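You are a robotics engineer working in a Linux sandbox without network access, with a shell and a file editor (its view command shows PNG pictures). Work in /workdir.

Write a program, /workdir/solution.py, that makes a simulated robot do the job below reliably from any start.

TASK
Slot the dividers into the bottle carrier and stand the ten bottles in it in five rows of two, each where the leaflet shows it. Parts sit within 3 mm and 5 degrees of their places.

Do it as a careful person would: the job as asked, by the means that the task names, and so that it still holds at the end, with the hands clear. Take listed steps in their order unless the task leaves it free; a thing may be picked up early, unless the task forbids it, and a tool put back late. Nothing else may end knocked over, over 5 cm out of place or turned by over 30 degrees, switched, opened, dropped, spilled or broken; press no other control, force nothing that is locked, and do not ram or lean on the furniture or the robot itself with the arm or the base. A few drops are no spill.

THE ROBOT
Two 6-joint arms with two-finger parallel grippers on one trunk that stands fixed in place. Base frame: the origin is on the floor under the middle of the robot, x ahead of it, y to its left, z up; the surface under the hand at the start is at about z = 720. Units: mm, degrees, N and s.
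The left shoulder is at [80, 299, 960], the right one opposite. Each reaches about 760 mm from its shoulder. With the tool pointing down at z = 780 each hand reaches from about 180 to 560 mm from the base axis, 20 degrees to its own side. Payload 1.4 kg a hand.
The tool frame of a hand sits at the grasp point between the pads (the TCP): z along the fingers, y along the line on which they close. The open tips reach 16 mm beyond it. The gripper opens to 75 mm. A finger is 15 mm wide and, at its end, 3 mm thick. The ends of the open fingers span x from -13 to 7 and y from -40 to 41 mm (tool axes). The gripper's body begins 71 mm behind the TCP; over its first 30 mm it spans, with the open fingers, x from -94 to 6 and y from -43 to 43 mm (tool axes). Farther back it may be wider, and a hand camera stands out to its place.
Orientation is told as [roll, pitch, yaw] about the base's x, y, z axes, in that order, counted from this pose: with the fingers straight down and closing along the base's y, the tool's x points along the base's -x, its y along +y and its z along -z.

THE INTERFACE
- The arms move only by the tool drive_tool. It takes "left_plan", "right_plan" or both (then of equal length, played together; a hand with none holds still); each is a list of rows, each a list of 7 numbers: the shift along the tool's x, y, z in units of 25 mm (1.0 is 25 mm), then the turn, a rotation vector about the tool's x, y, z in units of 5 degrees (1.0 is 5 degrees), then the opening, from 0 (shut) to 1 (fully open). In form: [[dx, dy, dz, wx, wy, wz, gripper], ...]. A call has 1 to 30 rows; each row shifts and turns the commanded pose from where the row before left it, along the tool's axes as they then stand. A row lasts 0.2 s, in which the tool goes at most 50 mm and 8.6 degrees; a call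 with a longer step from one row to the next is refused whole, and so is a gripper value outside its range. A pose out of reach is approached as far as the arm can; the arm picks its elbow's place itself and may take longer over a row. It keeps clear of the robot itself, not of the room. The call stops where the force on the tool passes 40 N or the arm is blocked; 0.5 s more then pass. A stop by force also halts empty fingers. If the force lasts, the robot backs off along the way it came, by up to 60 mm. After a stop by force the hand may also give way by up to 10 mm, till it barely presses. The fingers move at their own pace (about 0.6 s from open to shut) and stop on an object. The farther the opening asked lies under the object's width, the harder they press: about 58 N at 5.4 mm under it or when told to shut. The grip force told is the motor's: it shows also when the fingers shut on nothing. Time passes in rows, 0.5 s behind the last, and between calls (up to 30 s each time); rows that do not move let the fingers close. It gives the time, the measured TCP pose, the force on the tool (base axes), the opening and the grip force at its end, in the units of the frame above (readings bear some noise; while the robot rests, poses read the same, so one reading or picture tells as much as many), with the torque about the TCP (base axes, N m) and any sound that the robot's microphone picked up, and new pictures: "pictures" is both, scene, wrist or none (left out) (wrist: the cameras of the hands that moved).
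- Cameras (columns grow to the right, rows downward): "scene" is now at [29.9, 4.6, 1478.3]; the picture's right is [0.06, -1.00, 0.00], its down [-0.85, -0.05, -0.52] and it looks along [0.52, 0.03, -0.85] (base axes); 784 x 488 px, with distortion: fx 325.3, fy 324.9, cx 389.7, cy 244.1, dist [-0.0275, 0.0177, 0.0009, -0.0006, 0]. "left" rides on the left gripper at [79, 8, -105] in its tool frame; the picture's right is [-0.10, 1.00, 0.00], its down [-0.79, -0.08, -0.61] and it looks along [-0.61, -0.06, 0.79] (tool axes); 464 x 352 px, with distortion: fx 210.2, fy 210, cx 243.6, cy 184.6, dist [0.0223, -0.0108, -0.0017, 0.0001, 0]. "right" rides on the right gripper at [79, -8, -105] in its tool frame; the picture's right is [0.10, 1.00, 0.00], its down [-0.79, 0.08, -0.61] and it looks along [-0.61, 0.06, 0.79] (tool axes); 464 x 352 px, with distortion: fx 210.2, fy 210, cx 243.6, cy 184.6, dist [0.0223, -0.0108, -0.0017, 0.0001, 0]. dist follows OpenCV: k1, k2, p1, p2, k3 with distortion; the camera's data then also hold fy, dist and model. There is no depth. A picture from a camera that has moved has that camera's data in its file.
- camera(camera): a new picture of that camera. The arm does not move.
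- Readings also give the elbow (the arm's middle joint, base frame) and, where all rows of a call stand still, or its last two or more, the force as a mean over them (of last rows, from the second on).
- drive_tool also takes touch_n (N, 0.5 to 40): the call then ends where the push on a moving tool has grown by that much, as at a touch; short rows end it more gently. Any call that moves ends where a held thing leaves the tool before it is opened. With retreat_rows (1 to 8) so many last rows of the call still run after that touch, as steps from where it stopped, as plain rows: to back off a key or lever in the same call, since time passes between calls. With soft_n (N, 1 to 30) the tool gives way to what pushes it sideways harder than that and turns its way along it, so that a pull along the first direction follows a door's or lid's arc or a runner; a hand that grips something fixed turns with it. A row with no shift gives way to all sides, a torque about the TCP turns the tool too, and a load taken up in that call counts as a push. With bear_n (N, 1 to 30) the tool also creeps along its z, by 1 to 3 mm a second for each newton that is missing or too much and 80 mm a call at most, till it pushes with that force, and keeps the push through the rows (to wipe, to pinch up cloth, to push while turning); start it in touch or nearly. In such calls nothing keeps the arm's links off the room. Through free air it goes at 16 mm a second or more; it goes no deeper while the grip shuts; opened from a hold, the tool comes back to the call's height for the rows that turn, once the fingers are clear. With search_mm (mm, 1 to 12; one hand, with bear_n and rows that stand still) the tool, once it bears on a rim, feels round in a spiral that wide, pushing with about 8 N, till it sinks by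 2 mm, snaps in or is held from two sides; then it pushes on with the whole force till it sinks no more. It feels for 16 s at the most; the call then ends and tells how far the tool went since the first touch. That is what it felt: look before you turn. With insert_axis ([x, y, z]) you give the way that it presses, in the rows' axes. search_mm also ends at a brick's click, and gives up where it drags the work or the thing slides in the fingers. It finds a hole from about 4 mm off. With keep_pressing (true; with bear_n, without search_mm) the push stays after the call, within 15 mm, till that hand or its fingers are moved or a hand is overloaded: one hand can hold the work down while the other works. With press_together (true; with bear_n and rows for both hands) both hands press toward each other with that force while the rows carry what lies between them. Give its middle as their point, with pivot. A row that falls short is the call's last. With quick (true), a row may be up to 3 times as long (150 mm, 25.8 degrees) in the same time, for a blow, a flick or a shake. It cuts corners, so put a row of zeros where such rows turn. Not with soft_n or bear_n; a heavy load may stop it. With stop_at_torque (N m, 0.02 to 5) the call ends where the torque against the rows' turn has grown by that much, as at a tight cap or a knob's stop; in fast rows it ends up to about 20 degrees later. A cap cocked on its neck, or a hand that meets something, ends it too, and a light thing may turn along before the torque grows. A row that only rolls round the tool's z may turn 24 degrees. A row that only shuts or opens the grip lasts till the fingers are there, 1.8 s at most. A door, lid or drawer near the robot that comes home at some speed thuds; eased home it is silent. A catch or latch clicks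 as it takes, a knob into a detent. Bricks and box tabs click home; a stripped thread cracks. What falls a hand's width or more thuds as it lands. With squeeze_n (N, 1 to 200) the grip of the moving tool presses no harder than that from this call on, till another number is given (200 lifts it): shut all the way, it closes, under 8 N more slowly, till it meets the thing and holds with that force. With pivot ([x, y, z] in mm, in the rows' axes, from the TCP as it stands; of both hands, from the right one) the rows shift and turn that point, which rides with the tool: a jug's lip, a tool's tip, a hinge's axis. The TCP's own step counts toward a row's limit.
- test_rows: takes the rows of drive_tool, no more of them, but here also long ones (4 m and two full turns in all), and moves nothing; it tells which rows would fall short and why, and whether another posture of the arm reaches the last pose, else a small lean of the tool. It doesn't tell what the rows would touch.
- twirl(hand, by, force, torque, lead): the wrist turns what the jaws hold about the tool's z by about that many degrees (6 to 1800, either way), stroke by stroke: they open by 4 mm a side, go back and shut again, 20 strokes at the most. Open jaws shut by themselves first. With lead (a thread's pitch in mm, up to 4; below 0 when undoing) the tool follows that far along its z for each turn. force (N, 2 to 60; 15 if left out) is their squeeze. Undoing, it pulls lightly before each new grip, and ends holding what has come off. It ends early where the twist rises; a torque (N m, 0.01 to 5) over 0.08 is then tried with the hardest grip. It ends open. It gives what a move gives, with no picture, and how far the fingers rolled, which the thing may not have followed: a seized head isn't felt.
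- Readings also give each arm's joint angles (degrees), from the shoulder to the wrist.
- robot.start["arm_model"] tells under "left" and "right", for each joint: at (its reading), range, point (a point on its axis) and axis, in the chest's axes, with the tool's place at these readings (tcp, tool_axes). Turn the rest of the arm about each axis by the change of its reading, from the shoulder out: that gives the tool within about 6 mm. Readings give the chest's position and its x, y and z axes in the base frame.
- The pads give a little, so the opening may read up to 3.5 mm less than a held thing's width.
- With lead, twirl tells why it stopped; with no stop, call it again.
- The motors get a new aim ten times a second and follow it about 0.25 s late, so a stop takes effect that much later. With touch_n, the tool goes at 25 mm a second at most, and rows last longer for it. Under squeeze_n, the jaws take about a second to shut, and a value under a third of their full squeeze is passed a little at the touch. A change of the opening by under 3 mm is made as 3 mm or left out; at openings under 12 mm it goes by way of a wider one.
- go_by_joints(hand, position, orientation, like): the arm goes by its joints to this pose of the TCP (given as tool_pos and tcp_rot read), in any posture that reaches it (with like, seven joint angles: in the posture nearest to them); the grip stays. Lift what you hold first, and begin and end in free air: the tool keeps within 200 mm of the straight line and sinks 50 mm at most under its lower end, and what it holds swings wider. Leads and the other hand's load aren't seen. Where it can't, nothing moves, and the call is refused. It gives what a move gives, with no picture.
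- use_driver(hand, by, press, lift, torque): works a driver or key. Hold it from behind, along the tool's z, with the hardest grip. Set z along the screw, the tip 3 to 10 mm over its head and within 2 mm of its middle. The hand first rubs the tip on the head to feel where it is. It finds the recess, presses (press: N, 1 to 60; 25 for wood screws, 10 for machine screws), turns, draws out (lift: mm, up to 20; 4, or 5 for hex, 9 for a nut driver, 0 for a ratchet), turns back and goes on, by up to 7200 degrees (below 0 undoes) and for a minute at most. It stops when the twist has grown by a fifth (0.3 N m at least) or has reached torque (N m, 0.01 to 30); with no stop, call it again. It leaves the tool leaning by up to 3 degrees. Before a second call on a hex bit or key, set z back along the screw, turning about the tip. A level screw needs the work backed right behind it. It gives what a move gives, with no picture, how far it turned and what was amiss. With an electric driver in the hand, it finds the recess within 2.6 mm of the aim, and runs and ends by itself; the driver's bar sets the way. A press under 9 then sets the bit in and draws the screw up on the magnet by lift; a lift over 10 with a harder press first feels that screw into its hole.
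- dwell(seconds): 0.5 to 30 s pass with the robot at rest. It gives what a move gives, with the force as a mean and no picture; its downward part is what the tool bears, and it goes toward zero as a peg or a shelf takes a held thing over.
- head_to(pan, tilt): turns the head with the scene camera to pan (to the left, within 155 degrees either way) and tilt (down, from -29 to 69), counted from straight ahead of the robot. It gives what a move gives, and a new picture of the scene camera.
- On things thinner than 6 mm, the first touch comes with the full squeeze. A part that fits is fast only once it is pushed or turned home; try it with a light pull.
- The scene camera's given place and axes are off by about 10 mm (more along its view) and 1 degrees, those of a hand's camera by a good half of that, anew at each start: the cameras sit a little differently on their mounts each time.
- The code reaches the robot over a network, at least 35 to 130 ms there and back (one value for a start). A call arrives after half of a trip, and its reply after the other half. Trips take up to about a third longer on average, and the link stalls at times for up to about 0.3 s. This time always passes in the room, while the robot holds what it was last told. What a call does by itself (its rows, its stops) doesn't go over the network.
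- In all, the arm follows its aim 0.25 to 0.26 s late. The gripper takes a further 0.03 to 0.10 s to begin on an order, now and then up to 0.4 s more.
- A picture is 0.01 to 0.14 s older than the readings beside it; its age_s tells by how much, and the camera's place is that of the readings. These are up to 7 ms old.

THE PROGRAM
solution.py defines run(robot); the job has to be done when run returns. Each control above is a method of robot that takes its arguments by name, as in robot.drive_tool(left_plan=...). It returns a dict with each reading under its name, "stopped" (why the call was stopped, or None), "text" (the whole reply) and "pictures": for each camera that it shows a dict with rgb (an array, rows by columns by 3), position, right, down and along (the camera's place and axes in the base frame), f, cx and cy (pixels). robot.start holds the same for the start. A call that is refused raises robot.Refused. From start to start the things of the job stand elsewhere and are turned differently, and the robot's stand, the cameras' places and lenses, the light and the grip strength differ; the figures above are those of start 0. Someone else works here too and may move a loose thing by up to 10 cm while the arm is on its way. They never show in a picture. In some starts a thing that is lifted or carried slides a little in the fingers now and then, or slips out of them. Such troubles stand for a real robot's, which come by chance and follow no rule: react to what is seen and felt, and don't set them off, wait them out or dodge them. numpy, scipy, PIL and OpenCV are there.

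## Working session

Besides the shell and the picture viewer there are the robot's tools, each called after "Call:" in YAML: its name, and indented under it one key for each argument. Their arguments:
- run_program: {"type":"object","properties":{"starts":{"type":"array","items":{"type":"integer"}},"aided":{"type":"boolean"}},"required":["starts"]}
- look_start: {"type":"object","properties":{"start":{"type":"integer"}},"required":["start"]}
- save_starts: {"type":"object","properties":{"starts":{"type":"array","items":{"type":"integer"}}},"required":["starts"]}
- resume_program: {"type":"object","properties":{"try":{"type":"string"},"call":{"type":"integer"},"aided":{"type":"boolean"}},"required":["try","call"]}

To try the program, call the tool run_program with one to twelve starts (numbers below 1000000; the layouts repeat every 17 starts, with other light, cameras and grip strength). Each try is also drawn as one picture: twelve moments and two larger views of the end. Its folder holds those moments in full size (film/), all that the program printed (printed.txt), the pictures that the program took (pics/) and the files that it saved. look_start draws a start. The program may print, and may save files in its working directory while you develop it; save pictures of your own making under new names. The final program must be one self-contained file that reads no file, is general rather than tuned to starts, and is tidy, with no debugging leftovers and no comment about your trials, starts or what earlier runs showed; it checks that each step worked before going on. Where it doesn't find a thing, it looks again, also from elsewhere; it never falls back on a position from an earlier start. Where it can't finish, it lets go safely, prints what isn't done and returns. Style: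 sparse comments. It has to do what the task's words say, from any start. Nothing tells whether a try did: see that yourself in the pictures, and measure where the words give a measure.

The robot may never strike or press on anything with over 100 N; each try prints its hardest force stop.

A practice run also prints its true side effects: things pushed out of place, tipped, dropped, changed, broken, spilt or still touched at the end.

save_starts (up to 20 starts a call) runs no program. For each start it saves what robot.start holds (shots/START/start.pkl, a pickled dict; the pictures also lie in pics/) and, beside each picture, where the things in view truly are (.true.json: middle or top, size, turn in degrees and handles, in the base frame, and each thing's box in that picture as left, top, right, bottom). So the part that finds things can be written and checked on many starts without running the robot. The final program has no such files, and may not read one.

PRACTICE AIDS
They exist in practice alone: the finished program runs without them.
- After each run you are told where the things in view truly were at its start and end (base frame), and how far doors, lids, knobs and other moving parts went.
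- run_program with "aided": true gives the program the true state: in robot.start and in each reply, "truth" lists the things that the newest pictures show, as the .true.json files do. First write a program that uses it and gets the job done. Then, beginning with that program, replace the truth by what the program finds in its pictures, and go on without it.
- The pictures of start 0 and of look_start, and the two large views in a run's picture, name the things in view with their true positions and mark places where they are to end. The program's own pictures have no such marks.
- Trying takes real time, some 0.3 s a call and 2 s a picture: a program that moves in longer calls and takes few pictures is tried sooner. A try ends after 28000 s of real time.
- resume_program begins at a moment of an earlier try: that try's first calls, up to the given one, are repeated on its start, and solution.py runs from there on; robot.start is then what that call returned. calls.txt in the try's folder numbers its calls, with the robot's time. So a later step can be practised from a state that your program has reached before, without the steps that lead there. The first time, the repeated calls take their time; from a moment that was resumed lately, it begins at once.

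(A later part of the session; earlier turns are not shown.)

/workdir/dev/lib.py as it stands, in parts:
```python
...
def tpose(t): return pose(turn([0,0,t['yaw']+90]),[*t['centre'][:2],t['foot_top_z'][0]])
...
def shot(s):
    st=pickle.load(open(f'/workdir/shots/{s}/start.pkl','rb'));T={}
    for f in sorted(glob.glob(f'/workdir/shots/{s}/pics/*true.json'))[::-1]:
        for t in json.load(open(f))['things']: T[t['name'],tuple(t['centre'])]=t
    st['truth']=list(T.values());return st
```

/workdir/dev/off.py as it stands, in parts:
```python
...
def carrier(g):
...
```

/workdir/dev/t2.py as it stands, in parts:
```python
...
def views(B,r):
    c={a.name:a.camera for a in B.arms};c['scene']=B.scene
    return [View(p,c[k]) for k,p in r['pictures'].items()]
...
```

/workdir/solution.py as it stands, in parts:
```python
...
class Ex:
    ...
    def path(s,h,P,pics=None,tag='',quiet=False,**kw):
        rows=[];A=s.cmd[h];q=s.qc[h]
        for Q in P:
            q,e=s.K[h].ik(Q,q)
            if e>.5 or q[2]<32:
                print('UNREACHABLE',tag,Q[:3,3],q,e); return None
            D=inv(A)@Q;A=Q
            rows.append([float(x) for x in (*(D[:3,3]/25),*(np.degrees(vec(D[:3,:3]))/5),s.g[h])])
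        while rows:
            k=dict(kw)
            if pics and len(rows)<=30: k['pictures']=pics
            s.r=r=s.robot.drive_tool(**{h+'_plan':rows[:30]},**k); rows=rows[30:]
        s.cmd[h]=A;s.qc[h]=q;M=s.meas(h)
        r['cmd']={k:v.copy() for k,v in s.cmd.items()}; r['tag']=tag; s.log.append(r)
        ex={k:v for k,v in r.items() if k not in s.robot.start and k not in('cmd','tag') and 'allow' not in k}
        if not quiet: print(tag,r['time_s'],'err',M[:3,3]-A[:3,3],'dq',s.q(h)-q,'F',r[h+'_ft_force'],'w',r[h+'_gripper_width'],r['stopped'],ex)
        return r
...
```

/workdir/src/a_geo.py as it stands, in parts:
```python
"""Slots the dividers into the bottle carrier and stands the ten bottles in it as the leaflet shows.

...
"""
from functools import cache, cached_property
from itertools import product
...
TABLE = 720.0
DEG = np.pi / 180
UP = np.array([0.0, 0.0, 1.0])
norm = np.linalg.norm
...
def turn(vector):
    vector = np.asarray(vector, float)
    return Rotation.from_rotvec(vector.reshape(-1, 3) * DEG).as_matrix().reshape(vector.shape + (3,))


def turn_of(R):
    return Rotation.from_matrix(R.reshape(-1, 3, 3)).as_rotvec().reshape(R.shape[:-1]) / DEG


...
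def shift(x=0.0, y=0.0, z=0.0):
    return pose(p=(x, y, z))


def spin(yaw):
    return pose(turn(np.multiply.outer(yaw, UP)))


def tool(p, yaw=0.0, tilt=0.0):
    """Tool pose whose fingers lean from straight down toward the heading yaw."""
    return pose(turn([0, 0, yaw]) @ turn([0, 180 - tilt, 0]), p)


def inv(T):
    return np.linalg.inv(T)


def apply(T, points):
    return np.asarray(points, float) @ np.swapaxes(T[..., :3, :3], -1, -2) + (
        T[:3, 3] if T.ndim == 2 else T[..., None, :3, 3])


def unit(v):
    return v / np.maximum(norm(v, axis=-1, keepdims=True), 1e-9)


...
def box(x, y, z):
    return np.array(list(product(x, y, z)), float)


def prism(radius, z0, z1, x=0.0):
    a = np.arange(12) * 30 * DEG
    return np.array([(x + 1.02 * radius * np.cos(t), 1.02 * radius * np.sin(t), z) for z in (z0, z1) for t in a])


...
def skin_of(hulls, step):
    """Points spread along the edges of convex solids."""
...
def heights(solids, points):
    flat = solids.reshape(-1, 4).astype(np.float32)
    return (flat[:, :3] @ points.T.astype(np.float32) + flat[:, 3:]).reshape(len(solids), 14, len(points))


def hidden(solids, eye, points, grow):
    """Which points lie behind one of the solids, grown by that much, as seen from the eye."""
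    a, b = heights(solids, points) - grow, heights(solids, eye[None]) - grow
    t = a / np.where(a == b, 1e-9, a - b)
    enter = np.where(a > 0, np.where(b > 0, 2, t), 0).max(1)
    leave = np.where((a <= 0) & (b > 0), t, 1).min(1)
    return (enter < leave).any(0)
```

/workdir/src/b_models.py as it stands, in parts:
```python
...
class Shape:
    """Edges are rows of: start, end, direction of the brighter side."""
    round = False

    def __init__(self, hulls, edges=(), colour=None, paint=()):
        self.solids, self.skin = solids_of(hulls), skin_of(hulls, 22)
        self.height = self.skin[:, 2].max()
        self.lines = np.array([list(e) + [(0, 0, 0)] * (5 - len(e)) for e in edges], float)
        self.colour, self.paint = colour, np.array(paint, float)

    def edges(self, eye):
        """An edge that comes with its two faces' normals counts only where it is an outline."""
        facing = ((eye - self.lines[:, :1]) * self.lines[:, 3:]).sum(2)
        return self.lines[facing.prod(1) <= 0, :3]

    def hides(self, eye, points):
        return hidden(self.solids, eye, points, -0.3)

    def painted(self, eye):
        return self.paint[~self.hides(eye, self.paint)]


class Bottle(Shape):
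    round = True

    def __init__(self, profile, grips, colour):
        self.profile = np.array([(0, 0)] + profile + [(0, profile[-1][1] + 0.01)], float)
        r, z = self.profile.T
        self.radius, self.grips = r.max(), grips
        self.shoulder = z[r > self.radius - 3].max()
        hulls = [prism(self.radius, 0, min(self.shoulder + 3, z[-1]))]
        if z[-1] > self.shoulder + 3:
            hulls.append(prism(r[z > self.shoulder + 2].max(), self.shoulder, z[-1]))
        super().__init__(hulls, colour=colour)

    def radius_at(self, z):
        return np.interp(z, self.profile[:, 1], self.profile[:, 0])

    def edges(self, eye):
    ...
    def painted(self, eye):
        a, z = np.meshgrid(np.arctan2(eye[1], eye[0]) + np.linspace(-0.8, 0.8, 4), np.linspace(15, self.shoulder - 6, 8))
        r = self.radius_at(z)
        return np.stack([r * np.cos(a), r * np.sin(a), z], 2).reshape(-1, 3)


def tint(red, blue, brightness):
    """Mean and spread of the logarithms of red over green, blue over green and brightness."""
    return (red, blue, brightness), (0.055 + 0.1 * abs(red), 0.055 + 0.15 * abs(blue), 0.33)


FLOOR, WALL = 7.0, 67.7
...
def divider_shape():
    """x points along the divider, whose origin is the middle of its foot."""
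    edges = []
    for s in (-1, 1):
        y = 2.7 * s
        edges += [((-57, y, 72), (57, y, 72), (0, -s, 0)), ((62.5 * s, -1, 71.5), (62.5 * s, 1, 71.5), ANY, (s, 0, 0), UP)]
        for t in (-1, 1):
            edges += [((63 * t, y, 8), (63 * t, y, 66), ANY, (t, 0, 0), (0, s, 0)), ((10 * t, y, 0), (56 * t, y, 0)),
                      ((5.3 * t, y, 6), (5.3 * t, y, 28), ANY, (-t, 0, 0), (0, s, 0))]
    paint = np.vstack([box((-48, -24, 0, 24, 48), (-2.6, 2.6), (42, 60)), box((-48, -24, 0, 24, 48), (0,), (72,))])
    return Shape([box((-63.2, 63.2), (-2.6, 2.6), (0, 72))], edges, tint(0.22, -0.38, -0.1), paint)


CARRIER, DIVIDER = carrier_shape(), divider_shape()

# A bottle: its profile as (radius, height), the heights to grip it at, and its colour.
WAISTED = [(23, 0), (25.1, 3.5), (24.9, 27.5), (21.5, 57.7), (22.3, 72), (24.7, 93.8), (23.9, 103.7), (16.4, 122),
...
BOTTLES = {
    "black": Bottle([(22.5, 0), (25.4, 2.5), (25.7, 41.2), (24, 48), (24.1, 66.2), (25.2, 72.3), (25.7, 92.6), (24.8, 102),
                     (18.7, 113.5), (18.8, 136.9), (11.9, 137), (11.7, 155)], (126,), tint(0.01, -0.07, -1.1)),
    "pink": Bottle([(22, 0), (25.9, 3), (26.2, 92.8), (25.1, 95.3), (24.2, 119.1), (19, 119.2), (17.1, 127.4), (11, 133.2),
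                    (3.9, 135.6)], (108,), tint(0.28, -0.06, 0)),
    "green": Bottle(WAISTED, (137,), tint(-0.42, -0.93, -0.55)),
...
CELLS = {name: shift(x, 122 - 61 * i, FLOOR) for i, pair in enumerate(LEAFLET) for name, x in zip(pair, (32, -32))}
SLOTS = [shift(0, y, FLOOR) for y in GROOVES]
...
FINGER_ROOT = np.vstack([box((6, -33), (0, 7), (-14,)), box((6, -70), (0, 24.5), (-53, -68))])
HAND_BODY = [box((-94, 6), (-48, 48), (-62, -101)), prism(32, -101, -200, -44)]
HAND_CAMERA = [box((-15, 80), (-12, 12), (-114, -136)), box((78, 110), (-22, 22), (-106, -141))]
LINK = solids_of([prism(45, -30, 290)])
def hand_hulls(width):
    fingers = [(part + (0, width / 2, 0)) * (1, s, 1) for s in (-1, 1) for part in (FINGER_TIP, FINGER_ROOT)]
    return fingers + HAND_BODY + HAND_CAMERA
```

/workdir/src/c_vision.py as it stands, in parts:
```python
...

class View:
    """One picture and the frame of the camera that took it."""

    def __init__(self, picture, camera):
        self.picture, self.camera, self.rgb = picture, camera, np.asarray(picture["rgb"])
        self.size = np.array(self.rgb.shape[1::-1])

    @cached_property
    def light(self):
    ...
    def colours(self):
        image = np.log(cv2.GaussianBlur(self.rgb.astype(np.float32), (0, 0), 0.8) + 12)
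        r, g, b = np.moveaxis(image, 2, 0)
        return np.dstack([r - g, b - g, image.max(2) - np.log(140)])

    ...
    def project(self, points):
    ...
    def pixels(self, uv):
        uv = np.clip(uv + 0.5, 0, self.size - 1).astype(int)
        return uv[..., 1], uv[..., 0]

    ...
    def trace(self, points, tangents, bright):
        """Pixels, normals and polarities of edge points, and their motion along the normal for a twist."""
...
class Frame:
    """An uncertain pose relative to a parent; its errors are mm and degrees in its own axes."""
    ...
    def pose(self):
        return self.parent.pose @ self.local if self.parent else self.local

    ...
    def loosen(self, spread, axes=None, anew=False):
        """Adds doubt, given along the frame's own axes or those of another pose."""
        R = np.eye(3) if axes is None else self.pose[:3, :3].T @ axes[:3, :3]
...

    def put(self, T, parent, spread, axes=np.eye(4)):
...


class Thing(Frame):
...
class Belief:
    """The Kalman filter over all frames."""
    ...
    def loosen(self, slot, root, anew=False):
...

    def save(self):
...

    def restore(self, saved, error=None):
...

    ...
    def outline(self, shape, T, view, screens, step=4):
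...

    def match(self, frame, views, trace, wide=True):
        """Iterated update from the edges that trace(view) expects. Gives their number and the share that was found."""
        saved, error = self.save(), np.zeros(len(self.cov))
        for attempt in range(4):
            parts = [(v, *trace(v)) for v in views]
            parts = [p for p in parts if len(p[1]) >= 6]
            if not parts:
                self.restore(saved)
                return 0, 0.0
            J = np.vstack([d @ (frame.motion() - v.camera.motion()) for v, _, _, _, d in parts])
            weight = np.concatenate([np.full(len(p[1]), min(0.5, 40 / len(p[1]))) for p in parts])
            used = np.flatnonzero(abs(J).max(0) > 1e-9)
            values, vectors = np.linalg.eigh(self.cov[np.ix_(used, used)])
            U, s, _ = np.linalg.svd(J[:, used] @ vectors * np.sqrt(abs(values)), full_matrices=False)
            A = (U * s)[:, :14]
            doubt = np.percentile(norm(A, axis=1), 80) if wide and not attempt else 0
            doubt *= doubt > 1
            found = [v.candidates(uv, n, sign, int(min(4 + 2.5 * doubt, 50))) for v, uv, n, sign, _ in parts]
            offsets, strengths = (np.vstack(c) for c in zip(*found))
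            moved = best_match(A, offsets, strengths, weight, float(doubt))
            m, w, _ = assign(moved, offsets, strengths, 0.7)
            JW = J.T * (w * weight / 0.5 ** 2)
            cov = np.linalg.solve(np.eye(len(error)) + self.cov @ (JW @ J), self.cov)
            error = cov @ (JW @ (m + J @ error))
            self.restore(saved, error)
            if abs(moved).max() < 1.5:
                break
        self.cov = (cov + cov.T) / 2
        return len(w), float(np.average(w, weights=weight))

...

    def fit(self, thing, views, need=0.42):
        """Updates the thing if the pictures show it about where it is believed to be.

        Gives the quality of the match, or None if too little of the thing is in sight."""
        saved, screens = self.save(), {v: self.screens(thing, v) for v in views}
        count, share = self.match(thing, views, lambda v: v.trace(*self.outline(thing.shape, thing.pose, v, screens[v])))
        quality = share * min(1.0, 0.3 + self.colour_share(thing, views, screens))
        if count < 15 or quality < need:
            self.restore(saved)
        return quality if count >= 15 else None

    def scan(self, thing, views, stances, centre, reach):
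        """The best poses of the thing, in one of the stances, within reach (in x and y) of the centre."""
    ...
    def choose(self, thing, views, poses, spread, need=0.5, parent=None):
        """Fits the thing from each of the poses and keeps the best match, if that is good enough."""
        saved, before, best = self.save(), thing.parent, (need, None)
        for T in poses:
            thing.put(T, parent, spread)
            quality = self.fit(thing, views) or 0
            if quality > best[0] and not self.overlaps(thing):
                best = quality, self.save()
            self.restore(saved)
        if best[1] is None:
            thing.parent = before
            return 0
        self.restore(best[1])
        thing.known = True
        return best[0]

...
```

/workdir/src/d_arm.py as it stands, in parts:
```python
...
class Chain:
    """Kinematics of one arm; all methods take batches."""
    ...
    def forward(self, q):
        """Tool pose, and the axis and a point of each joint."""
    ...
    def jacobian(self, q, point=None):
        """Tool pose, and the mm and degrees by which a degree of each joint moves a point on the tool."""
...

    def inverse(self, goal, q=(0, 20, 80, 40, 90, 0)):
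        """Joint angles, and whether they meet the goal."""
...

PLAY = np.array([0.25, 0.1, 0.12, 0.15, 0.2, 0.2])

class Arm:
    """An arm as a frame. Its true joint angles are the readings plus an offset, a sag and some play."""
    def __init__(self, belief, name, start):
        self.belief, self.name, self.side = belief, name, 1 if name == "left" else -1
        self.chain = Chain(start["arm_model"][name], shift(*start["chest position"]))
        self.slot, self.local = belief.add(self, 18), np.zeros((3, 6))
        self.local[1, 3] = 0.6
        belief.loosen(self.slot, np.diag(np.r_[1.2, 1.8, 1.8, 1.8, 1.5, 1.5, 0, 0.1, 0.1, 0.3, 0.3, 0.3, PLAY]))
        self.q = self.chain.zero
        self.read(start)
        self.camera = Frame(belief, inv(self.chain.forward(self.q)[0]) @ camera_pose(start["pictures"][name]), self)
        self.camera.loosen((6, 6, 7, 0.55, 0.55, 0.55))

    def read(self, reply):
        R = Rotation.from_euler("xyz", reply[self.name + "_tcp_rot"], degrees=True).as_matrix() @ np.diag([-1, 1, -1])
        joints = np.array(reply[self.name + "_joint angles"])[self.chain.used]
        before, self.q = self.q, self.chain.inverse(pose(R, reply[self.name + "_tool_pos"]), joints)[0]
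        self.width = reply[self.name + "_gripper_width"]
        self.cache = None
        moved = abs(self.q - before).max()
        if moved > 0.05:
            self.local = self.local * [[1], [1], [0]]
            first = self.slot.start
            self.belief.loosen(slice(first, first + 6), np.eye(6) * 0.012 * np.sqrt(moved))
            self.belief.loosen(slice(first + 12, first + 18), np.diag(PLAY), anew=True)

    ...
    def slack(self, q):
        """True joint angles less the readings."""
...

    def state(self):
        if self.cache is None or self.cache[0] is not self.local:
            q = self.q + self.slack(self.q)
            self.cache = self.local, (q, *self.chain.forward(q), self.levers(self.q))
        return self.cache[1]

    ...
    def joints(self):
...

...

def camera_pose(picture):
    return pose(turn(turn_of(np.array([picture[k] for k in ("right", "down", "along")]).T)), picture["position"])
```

```bash
cd /workdir/dev; ls ../runs/004_start6/pics | head -8; head -5 ../runs/004_start6/calls.txt | cut -c1-200; python - <<'E'
s=open('../src/c_vision.py').read()
s=s.replace("def match(self, frame, views, trace, wide=True):","def match(self, frame, views, trace, fresh=False):")
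s=s.replace("if wide and not attempt else 0","if not attempt else 0")
s=s.replace('''            JW = J.T * (w''','''            if fresh and not attempt:
                frame.loosen((60, 60, 0, 0, 0, 0 if frame.shape.round else 20), np.eye(4))
                saved = self.save()
            JW = J.T * (w''')
s=s.replace("def fit(self, thing, views, need=0.42):","def fit(self, thing, views, need=SEEN, fresh=False):")
s=s.replace("count, share = self.match(thing, views, lambda v: v.trace(*self.outline(thing.shape, thing.pose, v, screens[v])))",
"count, share = self.match(\n            thing, views, lambda v: v.trace(*self.outline(thing.shape, thing.pose, v, screens[v])), fresh)")
s=s.replace("quality = self.fit(thing, views) or 0","quality = self.fit(thing, views, fresh=parent is None) or 0")
s=s.replace("class View:","SEEN = 0.42\n\n\nclass View:")
open('../src/c_vision.py','w').write(s)
s=open('../src/b_models.py').read()
s=s.replace("    round = False\n","    round = False\n    spins = (0, 180)\n").replace("    round = True\n","    round = True\n    spins = range(0, 360, 10)\n")
s=s.replace("colour=None, paint=()):","colour=None, paint=(), grips=()):")
s=s.replace("        self.colour, self.paint = colour, np.array(paint, float)\n","        self.colour, self.paint, self.grips = colour, np.array(paint, float), np.array(grips)\n")
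s=s.replace("def __init__(self, profile, grips, colour):","def __init__(self, profile, neck, colour):")
s=s.replace("self.radius, self.grips = r.max(), grips","self.radius = r.max()")
s=s.replace("super().__init__(hulls, colour=colour)","super().__init__(hulls, colour=colour, grips=[tool(neck * UP, 0, tilt) for tilt in range(0, 71, 7)])")
import re
s=re.sub(r"\((\d+),\), tint",r"\1, tint",s).replace("the heights to grip it at","the height to grip it at")
s=s.replace("    def painted(self, eye):\n        return self.paint[","    def width(self, grip):\n        return 5.0\n\n    def painted(self, eye):\n        return self.paint[")
s=s.replace("    def edges(self, eye):\n        def ring","    def width(self, grip):\n        return 2 * float(self.radius_at(grip[2, 3]))\n\n    def edges(self, eye):\n        def ring")
s=s.replace("    return Shape([box((-63.2, 63.2), (-2.6, 2.6), (0, 72))], edges, tint(0.22, -0.38, -0.1), paint)",
"    grips = [tool((x, 0, 61), 0, tilt) for x in (0, -15, -30) for tilt in range(0, 71, 5)]\n    return Shape([box((-63.2, 63.2), (-2.6, 2.6), (0, 72))], edges, tint(0.22, -0.38, -0.1), paint, grips)")
s=s.replace("HAND_BODY = [box((-94, 6), (-48, 48), (-62, -101)), prism(32, -101, -200, -44)]","HAND_BODY = [box((-94, 6), (-50, 50), (-62, -88)), prism(32, -88, -200, -44)]")
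s=s.replace("box((78, 110), (-22, 22), (-106, -141))","box((77, 112), (-25, 25), (-106, -142))")
open('../src/b_models.py','w').write(s)
s=open('../src/d_arm.py').read()
s=s.replace("        self.camera.loosen((6, 6, 7, 0.55, 0.55, 0.55))\n","""        self.camera.loosen((6, 6, 7, 0.55, 0.55, 0.55))
        self.command, self.opening, self.held = self.q, OPEN, None
        self.friction = np.array([FRICTION, FRICTION])
""")
s=s.replace("PLAY = np","OPEN = 75.0\nFRICTION = np.array([0.35, 1.1, 1.0, 0.9, 0.7, 0.9])\nPLAY = np")
s=s.replace("    def state(self):","""    def lead(self, way):
        \"\"\"How far the command has to run ahead of each joint to move it that way.\"\"\"
        return way * np.where(way > 0, self.friction[1], self.friction[0])

    def solve(self, goal):
        \"\"\"True joint angles for tool poses, and by how many degrees they keep within reach.\"\"\"
        q, met = self.chain.inverse(goal)
        read = q - self.slack(q)
        low, high = (self.chain.range + (5, -5)).T
        low[2] = 32
        return q, np.where(met, np.minimum(read - low, high - read).min(-1), -99)

    def state(self):""")
s=s.replace("def camera_pose","""@cache
def hand_skin(width):
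    hulls = hand_hulls(width)
    return np.vstack([skin_of(hulls[:4], 11), skin_of(hulls[4:6], 35), skin_of(hulls[6:], 18)])


def camera_pose""")
open('../src/d_arm.py','w').write(s)
E
cat > ../src/e_move.py <<'E'


# ---------------------------------------------------------------- moving

class Trouble(Exception):
    """A step did not go as planned."""


class Mover:
    """Drives the arms along clear paths, allowing for the friction of their joints."""

    def __init__(self, robot):
        self.robot, self.belief = robot, Belief()
        self.arms = self.belief.arms = [Arm(self.belief, name, robot.start) for name in ("left", "right")]
        self.things = self.belief.things

    def other(self, arm):
        return self.arms[arm is self.arms[0]]

    def note(self, reply):
        for arm in self.arms:
            arm.read(reply)

    def drive(self, arm, commands, **options):
        """Sends joint commands as rows of tool steps."""
        steps = [arm.command]
        for q in commands:
            a, b = arm.chain.forward(np.array([steps[-1], q]))[0]
            steps += list(np.linspace(steps[-1], q, int(distance(a, b) / 47) + 2)[1:])
        poses = arm.chain.forward(np.array(steps))[0]
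        moves = inv(poses[:-1]) @ poses[1:]
        rows = np.c_[moves[:, :3, 3] / 25, turn_of(moves[:, :3, :3]) / 5, np.full(len(moves), arm.opening / OPEN)]
        arm.command = steps[-1]
        for i in range(0, len(rows), 30):
            reply = self.robot.drive_tool(**{arm.name + "_plan": rows[i:i + 30].tolist()}, **options)
            self.note(reply)
            if reply["stopped"] or "out of reach" in reply["text"]:
                self.resume(arm, reply)
                raise Trouble(reply["stopped"] or "out of reach")
        return reply

    def resume(self, arm, reply):
        """After a stop the commanded pose is unknown, so it is set to where the arm stands."""
        arm.command = arm.q
        try:
            self.note(self.robot.go_by_joints(
                hand=arm.name, position=reply[arm.name + "_tool_pos"], orientation=reply[arm.name + "_tcp_rot"],
                like=reply[arm.name + "_joint angles"]))
        except self.robot.Refused:
            pass

    def grip(self, arm, opening):
        arm.opening = min(opening, OPEN)
        self.drive(arm, [arm.command])

    def follow(self, arm, legs, learn=True):
        """Runs through legs, each given as true joint angles along it and a pace in mm a row."""
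        path = [arm.joints]
        for knots, pace in legs:
            knots = np.vstack([path[-1], knots])
            poses = arm.chain.forward(knots)[0]
            along = np.r_[0, np.cumsum(distance(poses[:-1], poses[1:]) + 1e-6)]
            t = np.linspace(0, 1, int(along[-1] / pace) + 3)[1:]
            at = along[-1] * (t - 0.6 * np.sin(2 * np.pi * t) / (2 * np.pi))
            path += list(np.array([np.interp(at, along, k) for k in knots.T]).T)
        path = np.array(path) - arm.slack(np.array(path))
        way, turned, commands = np.zeros(6), path[0], []
        for i in range(1, len(path)):
            ahead = path[min(i + 1, len(path) - 1)]
            way = np.where(abs(ahead - turned) > 0.15, np.sign(ahead - turned), way)
            turned = np.clip(turned, ahead - 0.15, ahead + 0.15)
            commands.append(path[i] + arm.lead(way))
        self.drive(arm, commands + [commands[-1], path[-1]])
        short = (path[-1] - arm.q) * way
        log('   follow', arm.name, len(commands), 'short', short, 'way', way.astype(int), 'err', (arm.chain.forward(arm.q)[0] - arm.chain.forward(path[-1])[0])[:3, 3]) #dbg
        if learn:
            moved = abs(path[-1] - path[max(len(path) - 7, 0)]) > 0.8
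            arm.friction += 0.25 * np.clip(short, -0.6, 0.6) * moved * [way < 0, way > 0]
            arm.friction = np.clip(arm.friction, 0.3 * FRICTION, 2 * FRICTION)

    def glide(self, arm, goal, pace=8, learn=True):
        """Moves the tool straight to a pose."""
        start = arm.pose
        t = np.linspace(0, 1, 7)[1:, None]
        q, reach = arm.solve(pose(start[:3, :3] @ turn(t * turn_of(start[:3, :3].T @ goal[:3, :3])),
                                  start[:3, 3] + t * (goal - start)[:3, 3]))
        if reach.max() < -4:
            raise Trouble("out of reach")
        self.follow(arm, [(q[reach >= -4], pace)], learn)

    def obstacles(self, arm, ignore=()):
        return np.vstack([t.solids() for t in self.things if t.known and t is not arm.held and t not in ignore] +
                         [np.zeros((0, 14, 4))])

    def clearance(self, poses, skin, solids, floor=TABLE + 12):
        """Least distance from the solids and from the table of a skin at each pose."""
        points = apply(poses.reshape(-1, 4, 4), skin)
        gaps = []
        for part in np.array_split(points, len(points) // 10 + 1):
            flat = part.reshape(-1, 3)
            bounds = box(*zip(flat.min(0), flat.max(0)))
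            near = solids[heights(solids, bounds).min(2).max(1) < 60]
            gap = heights(near, flat).max(1).min(0, initial=60)
            gaps.append(np.minimum(gap, flat[:, 2] - floor).reshape(len(part), -1).min(1))
        return np.concatenate(gaps).reshape(poses.shape[:-2])

    def travel(self, arm, goal):
        """Moves the tool to a pose by way of two points chosen to keep it and its load clear."""
        end, reach = arm.solve(goal)
        if reach < -4:
            raise Trouble("out of reach")
        skin = hand_skin(round(max(arm.width, arm.opening)))
        if arm.held:
            skin = np.vstack([skin, apply(arm.held.local, arm.held.shape.skin)])
        solids = np.vstack([self.obstacles(arm), self.other(arm).solids()])
        ends = np.array([arm.pose, goal])
        room = self.clearance(ends, skin, solids)

        def cost(a, b):
            count = int(distance(*arm.chain.forward(np.array([a, b]))[0]) / 20) + 2
            poses = arm.chain.forward(np.linspace(a, b, count))[0]
            wanted = np.minimum((room - 3 + 0.15 * distance(poses[:, None], ends)).min(1), 35)
            return 40 * max(0, (wanted - self.clearance(poses, skin, solids)).max())

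        def ways_out(T, q):
            back = unit((arm.chain.points[0] - T[:3, 3]) * (1, 1, 0))
            offsets = box((0, 70, 150), (0, -70, 70), (0, 50, 110, 170, 240)) @ np.array([back, np.cross(UP, back), UP])
            vias, reach = arm.solve(pose(p=offsets[1:]) @ T)
            vias = np.vstack([q, vias[reach > 0]])
            poses = arm.chain.forward(vias)[0]
            return vias, poses, distance(poses, T) + [cost(q, via) for via in vias] + 40 * (np.arange(len(vias)) > 0)

        (outs, out_poses, out_costs), (ins, in_poses, in_costs) = ways_out(arm.pose, arm.joints), ways_out(goal, end)
        least = out_costs[:, None] + in_costs + distance(out_poses[:, None], in_poses)
        best = np.inf, 0, 0
        for i, j in zip(*np.unravel_index(np.argsort(least, None)[:400], least.shape)):
            if least[i, j] < best[0]:
                best = min(best, (least[i, j] + cost(outs[i], ins[j]), i, j))
        _, i, j = best
        log('  travel', arm.name, 'room', room, 'via', out_poses[i][:3, 3], in_poses[j][:3, 3], goal[:3, 3], 'lack', cost(arm.joints, outs[i]) / 40, cost(outs[i], ins[j]) / 40, cost(ins[j], end) / 40) #dbg
        self.follow(arm, [(outs[i], 22)] * bool(i) + [(np.linspace(outs[i], ins[j], 8), 29)] + [(end, 20)] * bool(j), False)

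    def nudge(self, arm, jacobian, error, urge):
        """A small correction by those joints that can make it most surely. Gives the urge for the next one."""
        best = np.inf, None
        for chosen in list(product((0, 1), repeat=6))[1:]:
            A = jacobian * chosen
            step = np.linalg.solve(A.T @ A + 0.03 * np.eye(6), A.T @ error)
            cost = ((A @ step - error) ** 2).sum() + ((A * COARSENESS) ** 2).sum() + 0.03 * (step @ step + sum(chosen))
            if cost < best[0]:
                best = cost, step
        step, before = best[1], arm.q
        way = np.sign(step.round(2))
        urge = urge * (urge * way >= 0)
        lead = arm.lead(way) + urge * abs(way)
        self.drive(arm, [before + step + k * lead for k in (1.3, 1, 1, 0)])
        log('    nudge', step, 'got', arm.q - before, 'urge', urge) #dbg
        return urge + 0.25 * FRICTION * way * ((arm.q - before) * way < 0.4 * abs(step))


COARSENESS = np.array([0.15, 0.3, 0.4, 0.15, 0.12, 0.12])


def distance(a, b):
    """The longer of the shift and the turn between poses, a degree counting as much as in a row's limit."""
    angle = np.arccos(np.clip(((a[..., :3, :3] * b[..., :3, :3]).sum((-1, -2)) - 1) / 2, -1, 1)) / DEG
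    return np.maximum(norm(a[..., :3, 3] - b[..., :3, 3], axis=-1), 5.8 * angle)
E
cat > ../src/f_watch.py <<'E'


# ---------------------------------------------------------------- keeping track

GROUND = box(np.arange(320, 701, 10), np.arange(-700, 701, 10), (TABLE,))
LOOKOUTS = [(260, 470, 1000, 0, 0), (380, 200, 1000, -20, 0), (470, 330, 980, 0, 5), (400, 500, 980, 15, 0),
            (540, 260, 960, -10, 20), (480, 430, 960, -40, 15), (330, 330, 980, 0, 0)]


class Watcher(Mover):
    """Finds the things and keeps their poses up to date."""

    def __init__(self, robot):
        super().__init__(robot)
        self.scene = Frame(self.belief, camera_pose(robot.start["pictures"]["scene"]))
        self.scene.loosen((8, 9, 14, 0.8, 0.8, 0.6))
        self.carrier = Thing(self.belief, "carrier", CARRIER)
        self.dividers = [Thing(self.belief, "divider", DIVIDER) for _ in SLOTS]
        self.bottles = [Thing(self.belief, name, BOTTLES[name]) for name in CELLS]
        self.things += [self.carrier] + self.bottles + self.dividers
        self.votes = np.zeros(len(GROUND))
        self.views = []

    def take_pictures(self, arms=None):
        """New views from the given arms' cameras, or from all cameras."""
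        cameras = {arm.name: arm.camera for arm in arms or self.arms} | ({} if arms else {"scene": self.scene})
        self.views = [View(self.robot.camera(camera=name)["pictures"][name], camera) for name, camera in cameras.items()]

    def look(self, arms=None):
        """Updates all things from new pictures, and gives how well each one matched."""
        self.take_pictures(arms)
        qualities = {}
        for thing in sorted((t for t in self.things if t.known), key=lambda t: t.parent in self.arms):
            if thing.parent in self.arms:
                thing.loosen((0.3, 0.05, 0.3, 0.05, 0.2, 0.05), thing.parent.pose)
            else:
                thing.loosen((0.25, 0.25, 0.03, 0.02, 0.02, 0.1) if thing is self.carrier else (0.12, 0.12, 0.03, 0.02, 0.02, 0.03))
            qualities[thing] = self.belief.fit(thing, self.views)
        missed = [t for t, quality in qualities.items() if quality is not None and quality < SEEN and not t.parent]
        log('  look', ' '.join('%s:%d' % (t.name[:4], 100 * q) for t, q in qualities.items() if q is not None)) #dbg
        shoot(self) #dbg
        return qualities

    def find(self, things, centre=(550, 0), reach=(240, 640)):
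        """Searches the newest views for standing things. The best matches are settled first."""
        options = {}
        for thing in things:
            if thing.shape not in options:
                yaws = [0] if thing.shape.round else np.arange(-40, 41, 4)
                stances = shift(z=TABLE if thing is self.carrier else TABLE + 3) @ spin(yaws)
                options[thing.shape] = self.belief.scan(thing, self.views, stances, centre, reach)

        def choose(thing):
            spread = (5, 5, 0.05, 0.02, 0.02, 3) if thing is self.carrier else (
                (4, 4, 2, 0.1, 0.1, 0) if thing.shape.round else (5, 3, 1, 1, 0.2, 3))
            return self.belief.choose(thing, self.views, options[thing.shape], spread)

        def trial(thing):
            saved, known = self.belief.save(), thing.known
            quality = choose(thing)
            self.belief.restore(saved)
            thing.known = known
            return -quality

        for thing in sorted(things, key=trial):
            quality = choose(thing)
            log('  find', thing.name, quality, thing.at) #dbg

    def map_table(self):
        """Votes on where the views show bare table, judged by the colour in front of the carrier."""
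        front = apply(self.carrier.pose, box((-90, -105), np.arange(-100, 101, 20), (0,)))
        for view in self.views:
            screens = self.belief.screens(None, view)
            near, seen = (view.inside(view.project(p)) & ~hidden(screens, view.camera.at, p, 8) for p in (front, GROUND))
            if near.sum() > 4:
                wood = np.median(view.colours[view.pixels(view.project(front[near]))], axis=0)
                likeness = view.likeness(view.project(GROUND), (wood, (0.035, 0.045, 0.22)))
                self.votes += seen * (likeness - 0.5) * unit(view.camera.at - GROUND)[:, 2] ** 4

    def lookout(self, arm, index):
        x, y, z, yaw, tilt = LOOKOUTS[index]
        self.travel(arm, tool((x, y * arm.side, z), yaw * arm.side, tilt))

    def survey(self):
        for arm in self.arms:
            self.belief.match(arm, [View(self.robot.start["pictures"][arm.name], arm.camera)], arm.trace_fingers)
        for index in range(len(LOOKOUTS)):
            for arm in self.arms:
                self.lookout(arm, index)
            if not self.carrier.known:
                self.take_pictures()
                self.views = self.views[-1:]
                self.find([self.carrier], reach=(200, 200))
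                if not self.carrier.known:
                    continue
                self.find(self.bottles)
            self.look()
            if index >= 2:
                self.find([t for t in self.things if not t.known])
            self.map_table()
            if index >= 2 and all(t.known for t in self.things):
                break
E
cat > ../src/z_dbg.py <<'E'


import sys, time, pickle, os
np.set_printoptions(precision=2, suppress=True, linewidth=250, legacy='1.25')
DBG = dict(t=0, n=0, shot=0, out=None, calls=[], truth={}, t0=time.time(), pic=None)
def log(*a):
    print('%5.1f' % DBG['t'], *[round(float(x), 2) if isinstance(x, (float, np.floating)) else x for x in a], file=DBG['out'], flush=True)
def shoot(job):
    DBG['shot'] += 1
    log('  shot', DBG['shot'], 'call', DBG['n'])
    if DBG['pic']: DBG['pic'](job, DBG['shot'])
class Spy:
    def __init__(s, robot):
        s.r, s.start, s.Refused = robot, robot.start, robot.Refused
        s.keep('start', {}, robot.start)
    def keep(s, name, k, r):
        c = dict(r); c['pictures'] = {}
        for n, p in r.get('pictures', {}).items():
            c['pictures'][n] = dict(p, rgb=cv2.imencode('.png', np.asarray(p['rgb']), [cv2.IMWRITE_PNG_COMPRESSION, 1])[1] if name == 'start' else None)
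        DBG['calls'].append((name, k, c))
    def __getattr__(s, name):
        def f(**k):
            DBG['n'] += 1
            try: r = getattr(s.r, name)(**k)
            except s.Refused as e:
                log('REFUSED', name, e); DBG['calls'].append((name, k, str(e))); raise
            DBG['t'] = r.get('time_s', DBG['t']); s.keep(name, k, r)
            if 'time_s' in r: DBG['last'] = r
            if 'truth' in r and r.get('pictures'): DBG['truth'][list(r['pictures'])[0]] = r['truth']
            ex = {a: b for a, b in r.items() if a not in s.start and 'mean' not in a and a != 'taken' and 'allow' not in a}
            if r.get('stopped') or ex: log('REPLY', name, r.get('stopped'), ex)
            return r
        return f
_run = run
def run(robot):
    DBG['out'] = open('out.txt', 'w')
    try: _run(Spy(robot))
    finally:
        log('END real', time.time() - DBG['t0'], 'cpu', time.process_time())
        pickle.dump(DBG['calls'], open('calls.pkl', 'wb'))
E
cat > ../src/g_job.py <<'E'


# ---------------------------------------------------------------- the job

Plan = namedtuple("Plan", "merit arm pick put")
ENTRY = 72.0


class Job(Watcher):
    def steer(self, arm, aim, point, tolerance, rounds=6, landing=False):
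        """Corrects the tool by sight until a point on it lies as at the pose aim().

        With landing, the error is judged as it will be once the shoulder has lowered the point."""
        urge = np.zeros(6)
        for left in range(rounds, -1, -1):
            goal, here = aim(), apply(arm.pose, point)
            error = np.r_[apply(goal, point) - here, turn_of(goal[:3, :3] @ arm.pose[:3, :3].T)]
            J = arm.chain.jacobian(arm.joints, here)[1]
            across = unit(goal[:3, 1] * (1, 1, 0))
            W = np.kron(np.eye(2), [np.cross(across, UP), across, UP]) / np.array(tolerance)[:, None]
            if landing:
                W[:, 2] -= W @ J[:, 1] / J[2, 1]
            miss = W @ error
            if landing:
                W[2, 2] = 1 / tolerance[2]
                miss[2] = (error[2] + tolerance[2] + 1) / tolerance[2]
            log('   steer', miss * tolerance) #dbg
            if abs(miss).max() < 1 or not left:
                return abs(miss).max()
            urge = self.nudge(arm, W @ J, miss, urge)
            self.look([arm])

    # Planning

    def merits(self, arm, shape, T, rise, opening, solids):
        """For each grip on a thing at T: its best merit, and the tool's pose in the thing's frame for it."""
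        grips = spin(shape.spins)[:, None] @ shape.grips
        poses = T @ grips
        merit = np.full(poses.shape[:2], -99.0)
        outward = unit((T[:3, 3] - arm.chain.points[0]) * (1, 1, 0))
        ok = poses[..., :3, 1] @ np.cross(UP, outward) > 0.2
        if ok.any():
            q, reach = arm.solve(np.array([poses[ok], shift(z=rise) @ poses[ok]]))
            reach = reach.min(0)
            room = self.clearance(poses[ok], hand_skin(round(opening)), solids)
            merit[ok] = (np.minimum(room, 20) + 0.3 * np.minimum(reach, 20) - 0.03 * abs(q[0, :, 5])
                         - 99 * (reach < 0) - 3 * np.maximum(8 - room, 0))
        return merit.max(0), grips[merit.argmax(0), np.arange(len(shape.grips))]

    def plan(self, thing, source, target, ignore=()):
        """The best hand and grip to take a thing from one pose to another."""
        shape, plans = thing.shape, []
        width = shape.width(shape.grips[0])
        for arm in self.arms:
            solids = self.obstacles(arm, [thing, *ignore])
            (first, picks), (second, puts) = (
                self.merits(arm, shape, T, ENTRY + 18 if self.inside(T) else 55, opening, solids)
                for T, opening in ((source, self.opening(width, source)), (target, width + 8)))
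            merit = np.minimum(first, second) + 0.2 * np.maximum(first, second)
            merit -= 0.12 * abs(shape.grips[:, 0, 3]) + 4 * shape.grips[:, 0, 2] ** 2
            i = merit.argmax()
            plans.append(Plan(merit[i], arm, picks[i], puts[i]))
        return max(plans, key=lambda plan: plan.merit)

    def inside(self, T):
        return (abs(apply(inv(self.carrier.pose), T[:3, 3])[:2]) < (70, 160)).all()

    def opening(self, width, T):
        return min(width + (12 if self.inside(T) else 30), OPEN)

    def spots(self, thing, near):
        """Free places on the bare table, nearest first, that are not in the way of a divider's handling."""
        bare = (self.votes > 0.02).reshape(len(np.unique(GROUND[:, 0])), -1).astype(np.uint8)
        room = 10 * cv2.distanceTransform(np.pad(cv2.medianBlur(bare, 3), 1), cv2.DIST_L2, 5)[1:-1, 1:-1].ravel()
        spots = GROUND[room >= 50]
        solids = np.vstack([t.solids() for t in self.things if t.known and t is not thing])
        spots = spots[heights(solids, spots + 40 * UP).max(1).min(0) > 55]
        loose = [d.pose for d in self.dividers if d.known and not d.parent]
        for T in loose + [self.carrier.pose @ slot for slot in SLOTS if loose]:
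            spots = spots[(abs(apply(inv(T), spots)[:, :2]) > (240, 90)).any(1)]
        chosen = []
        for spot in spots[np.argsort(norm(spots - near, axis=1))]:
            if all(norm(spot - other) > 45 for other in chosen):
                chosen.append(spot)
        return [pose(p=spot) for spot in chosen[:10]]

    def set_aside(self, thing, near, least=0):
        """Stands a bottle on a free spot from which it can be taken to its cell."""
        best = least, None, None
        for spot in self.spots(thing, near):
            plan = self.plan(thing, thing.pose, spot)
            if plan.merit > best[0]:
                merit = min(plan.merit, self.plan(thing, spot, self.carrier.pose @ CELLS[thing.name]).merit)
                log('  spot', spot[:3, 3], plan.merit, merit) #dbg
                if merit > best[0]:
                    best = merit + 1, plan, spot
                if merit > 18:
                    break
        _, plan, spot = best
        if plan:
            self.make_way(plan, thing, spot)
            self.pick(thing, plan)
            self.stand(thing, plan, None, spot)
        return bool(plan)

    def make_way(self, plan, thing, target):
        """Puts the idle hand where it is clear of the work and, if it can, sees the target from the side."""
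        arm = self.other(plan.arm)
        work = np.array([shift(z=z) @ T for T in (thing.pose @ plan.pick, target @ plan.put) for z in (0, 90)])
        q = plan.arm.solve(work)[0]
        busy = np.vstack([plan.arm.solids(q) for q in np.vstack([q, np.linspace(q[1], q[3], 6)])])
        skin, focus = hand_skin(round(OPEN)), target[:3, 3] + 90 * UP
        if not self.inside(target) and self.clearance(arm.pose, skin, busy) > 55:
            return
        options = []
        for far, yaw, dip in product(range(230, 600, 40), (70, 55, 85), (35, 45, 25)):
            T = tool((0, 0, 0), -arm.side * yaw, 65 - dip)
            sight = turn([0, 0, -arm.side * yaw]) @ turn([0, dip, 0])[:, 0]
            options.append(pose(p=focus - far * sight - (T @ arm.camera.local)[:3, 3]) @ T)
        options = np.array(options)
        options = options[arm.solve(options)[1] > 3]
        arm.opening = OPEN
        for T in options:
            if self.clearance(T, skin, busy) > 55 and self.clearance(T, skin, self.obstacles(arm)) > 40:
                return self.travel(arm, T)
        self.lookout(arm, 0)

    # Handling

    def pick(self, thing, plan):
        arm, shape, expected = plan.arm, thing.shape, thing.pose
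        log('PICK', thing.name, thing.at, arm.name, 'merit', plan.merit, 'at', plan.pick[:3, 3], 'tilt', np.arccos(-plan.pick[2, 2]) / DEG) #dbg
        width = shape.width(plan.pick)
        above = shift(z=apply(thing.pose, shape.skin)[:, 2].max() + 30 - (thing.pose @ plan.pick)[2, 3])
        arm.opening = self.opening(width, thing.pose)
        self.travel(arm, above @ thing.pose @ plan.pick)
        if (self.look()[thing] or 0) < SEEN or distance(thing.pose, expected) > 20:
            raise Trouble("the %s is not where it was" % thing.name)
        gap = (arm.opening - width) / 2
        self.steer(arm, lambda: above @ thing.pose @ plan.pick, (0, 0, 0), (8, gap / 2, 12, 4, 4, 4), 2)
        self.glide(arm, thing.pose @ plan.pick)
        self.look([arm])
        if self.steer(arm, lambda: thing.pose @ plan.pick, (0, 0, 0), (2.5, 2, 4, 1.5, 2.5, 5 if shape.round else 1.5), 4) > 2.5:
            raise Trouble("the hand does not get to the %s" % thing.name)
        self.grip(arm, 0)
        log('  gripped', arm.width, width, DBG['last'][arm.name + '_gripper_force']) #dbg
        if not max(width - 6, 0.8) < arm.width < width + 4:
            raise Trouble("the grip missed the %s" % thing.name)
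        self.attach(thing, arm)
        self.glide(arm, shift(z=35) @ arm.pose, learn=False)
        self.check_hold(arm)

    def attach(self, thing, arm):
        """The pads centre the thing and square it up; its other errors stay."""
        T = inv(arm.pose) @ thing.pose
        pinch = apply(inv(T), (0, 0, 0)) * ((0, 0, 1) if thing.shape.round else (1, 0, 1))
        axis = T[:3, 2 if thing.shape.round else 1]
        square = unit(axis * ((1, 0, 1) if thing.shape.round else (0, 1, 0)))
        R = turn(np.cross(axis, square) / DEG) @ T[:3, :3]
        thing.put(arm.pose @ pose(R, apply(T, pinch) * (1, 0, 1) - R @ pinch), arm, (1, 0.6, 1, 0.4, 0.6, 0.4), arm.pose)
        arm.held = thing

    def check_hold(self, arm):
        """Measures anew how the thing lies in the fingers, since it may have slid."""
        thing = arm.held
        before = thing.local #dbg
        R, lever = thing.local[:3, :3].T, thing.local[:3, 3]
        root = np.zeros((6, 3))
        root[:3, :2] = 3 * R[:, ::2]
        root[:, 2] = 3 * np.r_[R @ np.cross((0, 1, 0), lever) * DEG, R[:, 1]]
        self.belief.loosen(thing.slot, root)
        quality = self.look()[thing]
        log('  hold', quality, 'slid', (inv(before) @ thing.local)[:3, 3], turn_of((inv(before) @ thing.local)[:3, :3]), 'w', arm.width) #dbg
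        if (quality or 0) < SEEN:
            raise Trouble("the %s is not seen in the hand" % thing.name)

    def release(self, arm, parent, level):
        """Lets go of the held thing, which then stands at that level, and draws the hand off."""
        thing = arm.held
        self.grip(arm, arm.width + 11)
        arm.held = None
        T = thing.pose
        if thing.shape.round:
            thing.put(shift(*T[:2, 3], level), parent, (1.5, 1.5, 0.3, 0.1, 0.1, 0))
        else:
            thing.put(T, parent, (1, 1, 4, 1, 1, 0.5))
        self.glide(arm, shift(z=apply(T, thing.shape.skin)[:, 2].max() + 32 - arm.pose[2, 3]) @ arm.pose)
        if (self.look()[thing] or 0) < SEEN:
            raise Trouble("the %s is not where it was put" % thing.name)

    def carry(self, thing, plan, parent, place, height):
        """Brings the held thing over a place. Gives the tool's pose as a function of the thing's height."""
        arm = plan.arm

        def aim(z):
            target = parent.pose @ place if parent else place
            return shift(z=z) @ target @ plan.put @ inv(plan.pick) @ inv(thing.local)

        for _ in range(3):
            goal = aim(height)
            self.travel(arm, goal)
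            self.check_hold(arm)
            if distance(aim(height), goal) < 20:
                return aim
        raise Trouble("the place of the %s keeps moving" % thing.name)

    def stand(self, thing, plan, parent, place):
        arm, entry = plan.arm, ENTRY if parent else 15
        log('STAND', thing.name) #dbg
        aim = self.carry(thing, plan, parent, place, entry + 20)
        foot = thing.local[:3, 3]
        if parent:
            self.steer(arm, lambda: aim(entry + 14), foot, (2, 2, 9, 1.5, 1.5, 4), 4)
        self.glide(arm, aim(6), learn=False)
        self.check_hold(arm)
        play = 0.8 if parent else 6
        self.steer(arm, lambda: aim(0), foot, (play, play, 4, 1.5, 1.5, 5), landing=True)
        self.land(arm, aim)
        self.release(arm, parent, TABLE + (FLOOR if parent else 0))
        log('STOOD', thing.name, thing.local[:3, 3] - place[:3, 3]) #dbg

    def land(self, arm, aim):
        """Lowers the held thing onto its foot by the shoulder alone."""
        for push in (0.4, 0.8, 1.2):
            sink = -arm.chain.jacobian(arm.joints)[1][2, 1]
            step = max(arm.pose[2, 3] - aim(0)[2, 3], 0) / sink * np.eye(6)[1]
            lead = (arm.friction[1, 1] + push) * np.eye(6)[1]
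            self.drive(arm, [arm.q + lead + k * step for k in (0.5, 1, 1, 1)] + [arm.q + step])
            log('   land', step[1] * sink, 'left', (arm.pose - aim(0))[:3, 3]) #dbg
            if arm.pose[2, 3] - aim(0)[2, 3] < 2:
                return
        raise Trouble("the %s does not go down" % arm.held.name)

    def slot_in(self, thing, plan, slot):
        arm, mouth = plan.arm, WALL - FLOOR
        log('SLOT', slot[1, 3]) #dbg
        aim = self.carry(thing, plan, self.carrier, slot, ENTRY + 20)
        foot = thing.local[:3, 3]
        for _ in range(4):
            self.glide(arm, aim(mouth + 8), 5)
            self.check_hold(arm)
            self.steer(arm, lambda: aim(mouth + 7), foot, (1.2, 0.9, 5, 1.5, 1.2, 0.6))
            self.glide(arm, aim(mouth - 20), 4, learn=False)
            self.check_hold(arm)
            log('  entered', *rel(self, thing, slot)) #dbg
            if thing.at[2] < TABLE + WALL - 8:
                break
        else:
            raise Trouble("the divider does not enter its grooves")
        for push in (3, 10, 20):
            self.glide(arm, aim(-push), 5, learn=False)
            log('  F', DBG['last'][arm.name + '_ft_force']) #dbg
            self.check_hold(arm)
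            log('  down', *rel(self, thing, slot)) #dbg
            if thing.at[2] < TABLE + FLOOR + 1.5:
                break
        self.drive(arm, [arm.q])
        self.release(arm, self.carrier, TABLE + FLOOR)
        log('SLOTTED', *rel(self, thing, slot)) #dbg

    # Steps

    def do_divider(self, slot):
        target = self.carrier.pose @ slot
        loose = [d for d in self.dividers if d.known and not d.parent]
        thing = min(loose, key=lambda d: norm(d.at - target[:3, 3]))
        bottles = [b for b in self.bottles if b.known and not b.parent]
        plan = self.plan(thing, thing.pose, target, bottles)
        for bottle in bottles:
            sweep = pose(p=box((0,), (0,), (0, 30, 60))) @ thing.pose @ plan.pick
            if self.clearance(sweep, hand_skin(35), bottle.solids(), 0).min() < 16:
                self.set_aside(bottle, bottle.at)
        plan = self.plan(thing, thing.pose, self.carrier.pose @ slot)
        self.make_way(plan, thing, target)
        self.pick(thing, plan)
        self.slot_in(thing, plan, slot)

    def do_bottle(self, thing):
        target = self.carrier.pose @ CELLS[thing.name]
        plan = self.plan(thing, thing.pose, target)
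        if plan.merit < 10 and self.set_aside(thing, target[:3, 3], plan.merit + 4):
            plan = self.plan(thing, thing.pose, target)
        self.make_way(plan, thing, target)
        self.pick(thing, plan)
        self.stand(thing, plan, self.carrier, CELLS[thing.name])

    def work(self):
        self.survey()
        for slot in SLOTS:
            self.do_divider(slot)
        for bottle in self.bottles:
            self.do_bottle(bottle)


def rel(job, thing, place): #dbg
    T = inv(job.carrier.pose @ place) @ thing.pose #dbg
    return T[:3, 3], turn_of(T[:3, :3]), 'carrier', job.carrier.at[:2], turn_of(job.carrier.pose[:3, :3])[2] #dbg
def run(robot):
    Job(robot).work()
E
sed -i 's/^from functools import/from collections import namedtuple\nfrom functools import/' ../src/a_geo.py
cat > ../build.sh <<'E'
#!/bin/bash
cd /workdir
if [ "$1" = final ]; then cat src/[a-y]_*.py | grep -v '#dbg$' > solution.py; else cat src/*.py > solution.py; fi
python -c "import ast;ast.parse(open('/workdir/solution.py').read())" && wc -l solution.py
E
chmod +x ../build.sh; ../build.sh
cat > t5.py <<'E'
# kinematic dry run with true poses and a perfect robot
from lib import *
exec(open('../src/z_dbg.py').read().split('class Spy')[0])
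class Fake:
    class Refused(Exception): pass
    def __init__(s,st):
        s.start=st;s.r=dict(st);s.n=0
        s.ch={h:Chain(st['arm_model'][h],shift(*st['chest position'])) for h in('left','right')}
        s.T={h:pose(Rotation.from_euler('xyz',st[h+'_tcp_rot'],degrees=True).as_matrix()@np.diag([-1,1,-1]),st[h+'_tool_pos']) for h in s.ch}
    def drive_tool(s,**k):
        for h in s.ch:
            for r in k.get(h+'_plan',[]):
                r=np.array(r);assert norm(r[:3])<=2 and norm(r[3:6])*5<=8.6,r
                s.T[h]=s.T[h]@pose(turn(r[3:6]*5),r[:3]*25);DBG['t']+=.2
            if h+'_plan' in k:
                s.r[h+'_tool_pos']=s.T[h][:3,3];s.r[h+'_tcp_rot']=Rotation.from_matrix(s.T[h][:3,:3]@np.diag([-1,1,-1])).as_euler('xyz',degrees=True)
                s.r[h+'_joint angles']=np.insert(s.ch[h].inverse(s.T[h])[0],2,0);s.r[h+'_gripper_width']=r[6]*75 or s.w
        DBG['t']+=.6;DBG['last']=s.r
        return s.r
class Dry(Job):
    def look(s,arms=None):
        DBG['t']+=.4 if arms else 1
        return {t:.8 for t in s.things}
    def pick(s,t,plan): s.robot.w=t.shape.width(plan.pick);Job.pick(s,t,plan)
    def survey(s):
        D=list(s.dividers)
        for t in s.robot.start['truth']:
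            n=t['name'];k=[b for b in s.bottles if b.name in n]
            th=s.carrier if n=='bottle carrier' else D.pop() if n=='divider' else k[0] if k else None
            if th: th.put(tpose(t),None,np.ones(6));th.known=True
        s.votes[:]=(GROUND[:,0]>340)&(GROUND[:,1]>-550)
        for t in s.robot.start['truth']:
            if 'tray' in t['name']: s.votes[(abs(apply(inv(tpose(t)),GROUND)[:,:2])<130).all(1)]=0
        for a in s.arms: s.lookout(a,2)
for n in sys.argv[1:]:
    t0=time.time();DBG['t']=0;Dry(Fake(shot(int(n)))).work();print('cpu',time.time()-t0)
E
python t5.py 0 | grep -v "follow\|steer\|hold\|land\|grip\|  F\|down\|enter" | cut -c1-170
```

```text
000_left.json
000_left.png
000_right.json
000_right.png
000_scene.json
000_scene.png
002_left.json
002_left.png
1 2.4 s drive_tool
2 5.7 s drive_tool
3 8.7 s drive_tool
4 10.7 s drive_tool
5 12.9 s drive_tool
1367 solution.pyTraceback (most recent call last):
  File "/workdir/dev/t5.py", line 36, in <module>
    t0=time.time();DBG['t']=0;Dry(Fake(shot(int(n)))).work();print('cpu',time.time()-t0)
                              ~~~~~~~~~~~~~~~~~~~~~~~~~~~~^^
  File "/workdir/src/g_job.py", line 288, in work
    self.survey()
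    ~~~~~~~~~~~^^
  File "/workdir/dev/t5.py", line 34, in survey
    for a in s.arms: s.lookout(a,2)
                     ~~~~~~~~~^^^^^
  File "/workdir/src/f_watch.py", line 82, in lookout
    self.travel(arm, tool((x, y * arm.side, z), yaw * arm.side, tilt))
    ~~~~~~~~~~~^^^^^^^^^^^^^^^^^^^^^^^^^^^^^^^^^^^^^^^^^^^^^^^^^^^^^^^
  File "/workdir/src/e_move.py", line 140, in travel
    log('  travel', arm.name, 'room', room, 'via', out_poses[i][:3, 3], in_poses[j][:3, 3], goal[:3, 3], 'lack', cost(arm.joints, outs[i]) / 40, cost(outs[i], ins[j]) / 40, cost(ins[j], end) / 40) #dbg
    ^^^
NameError: name 'log' is not defined
```

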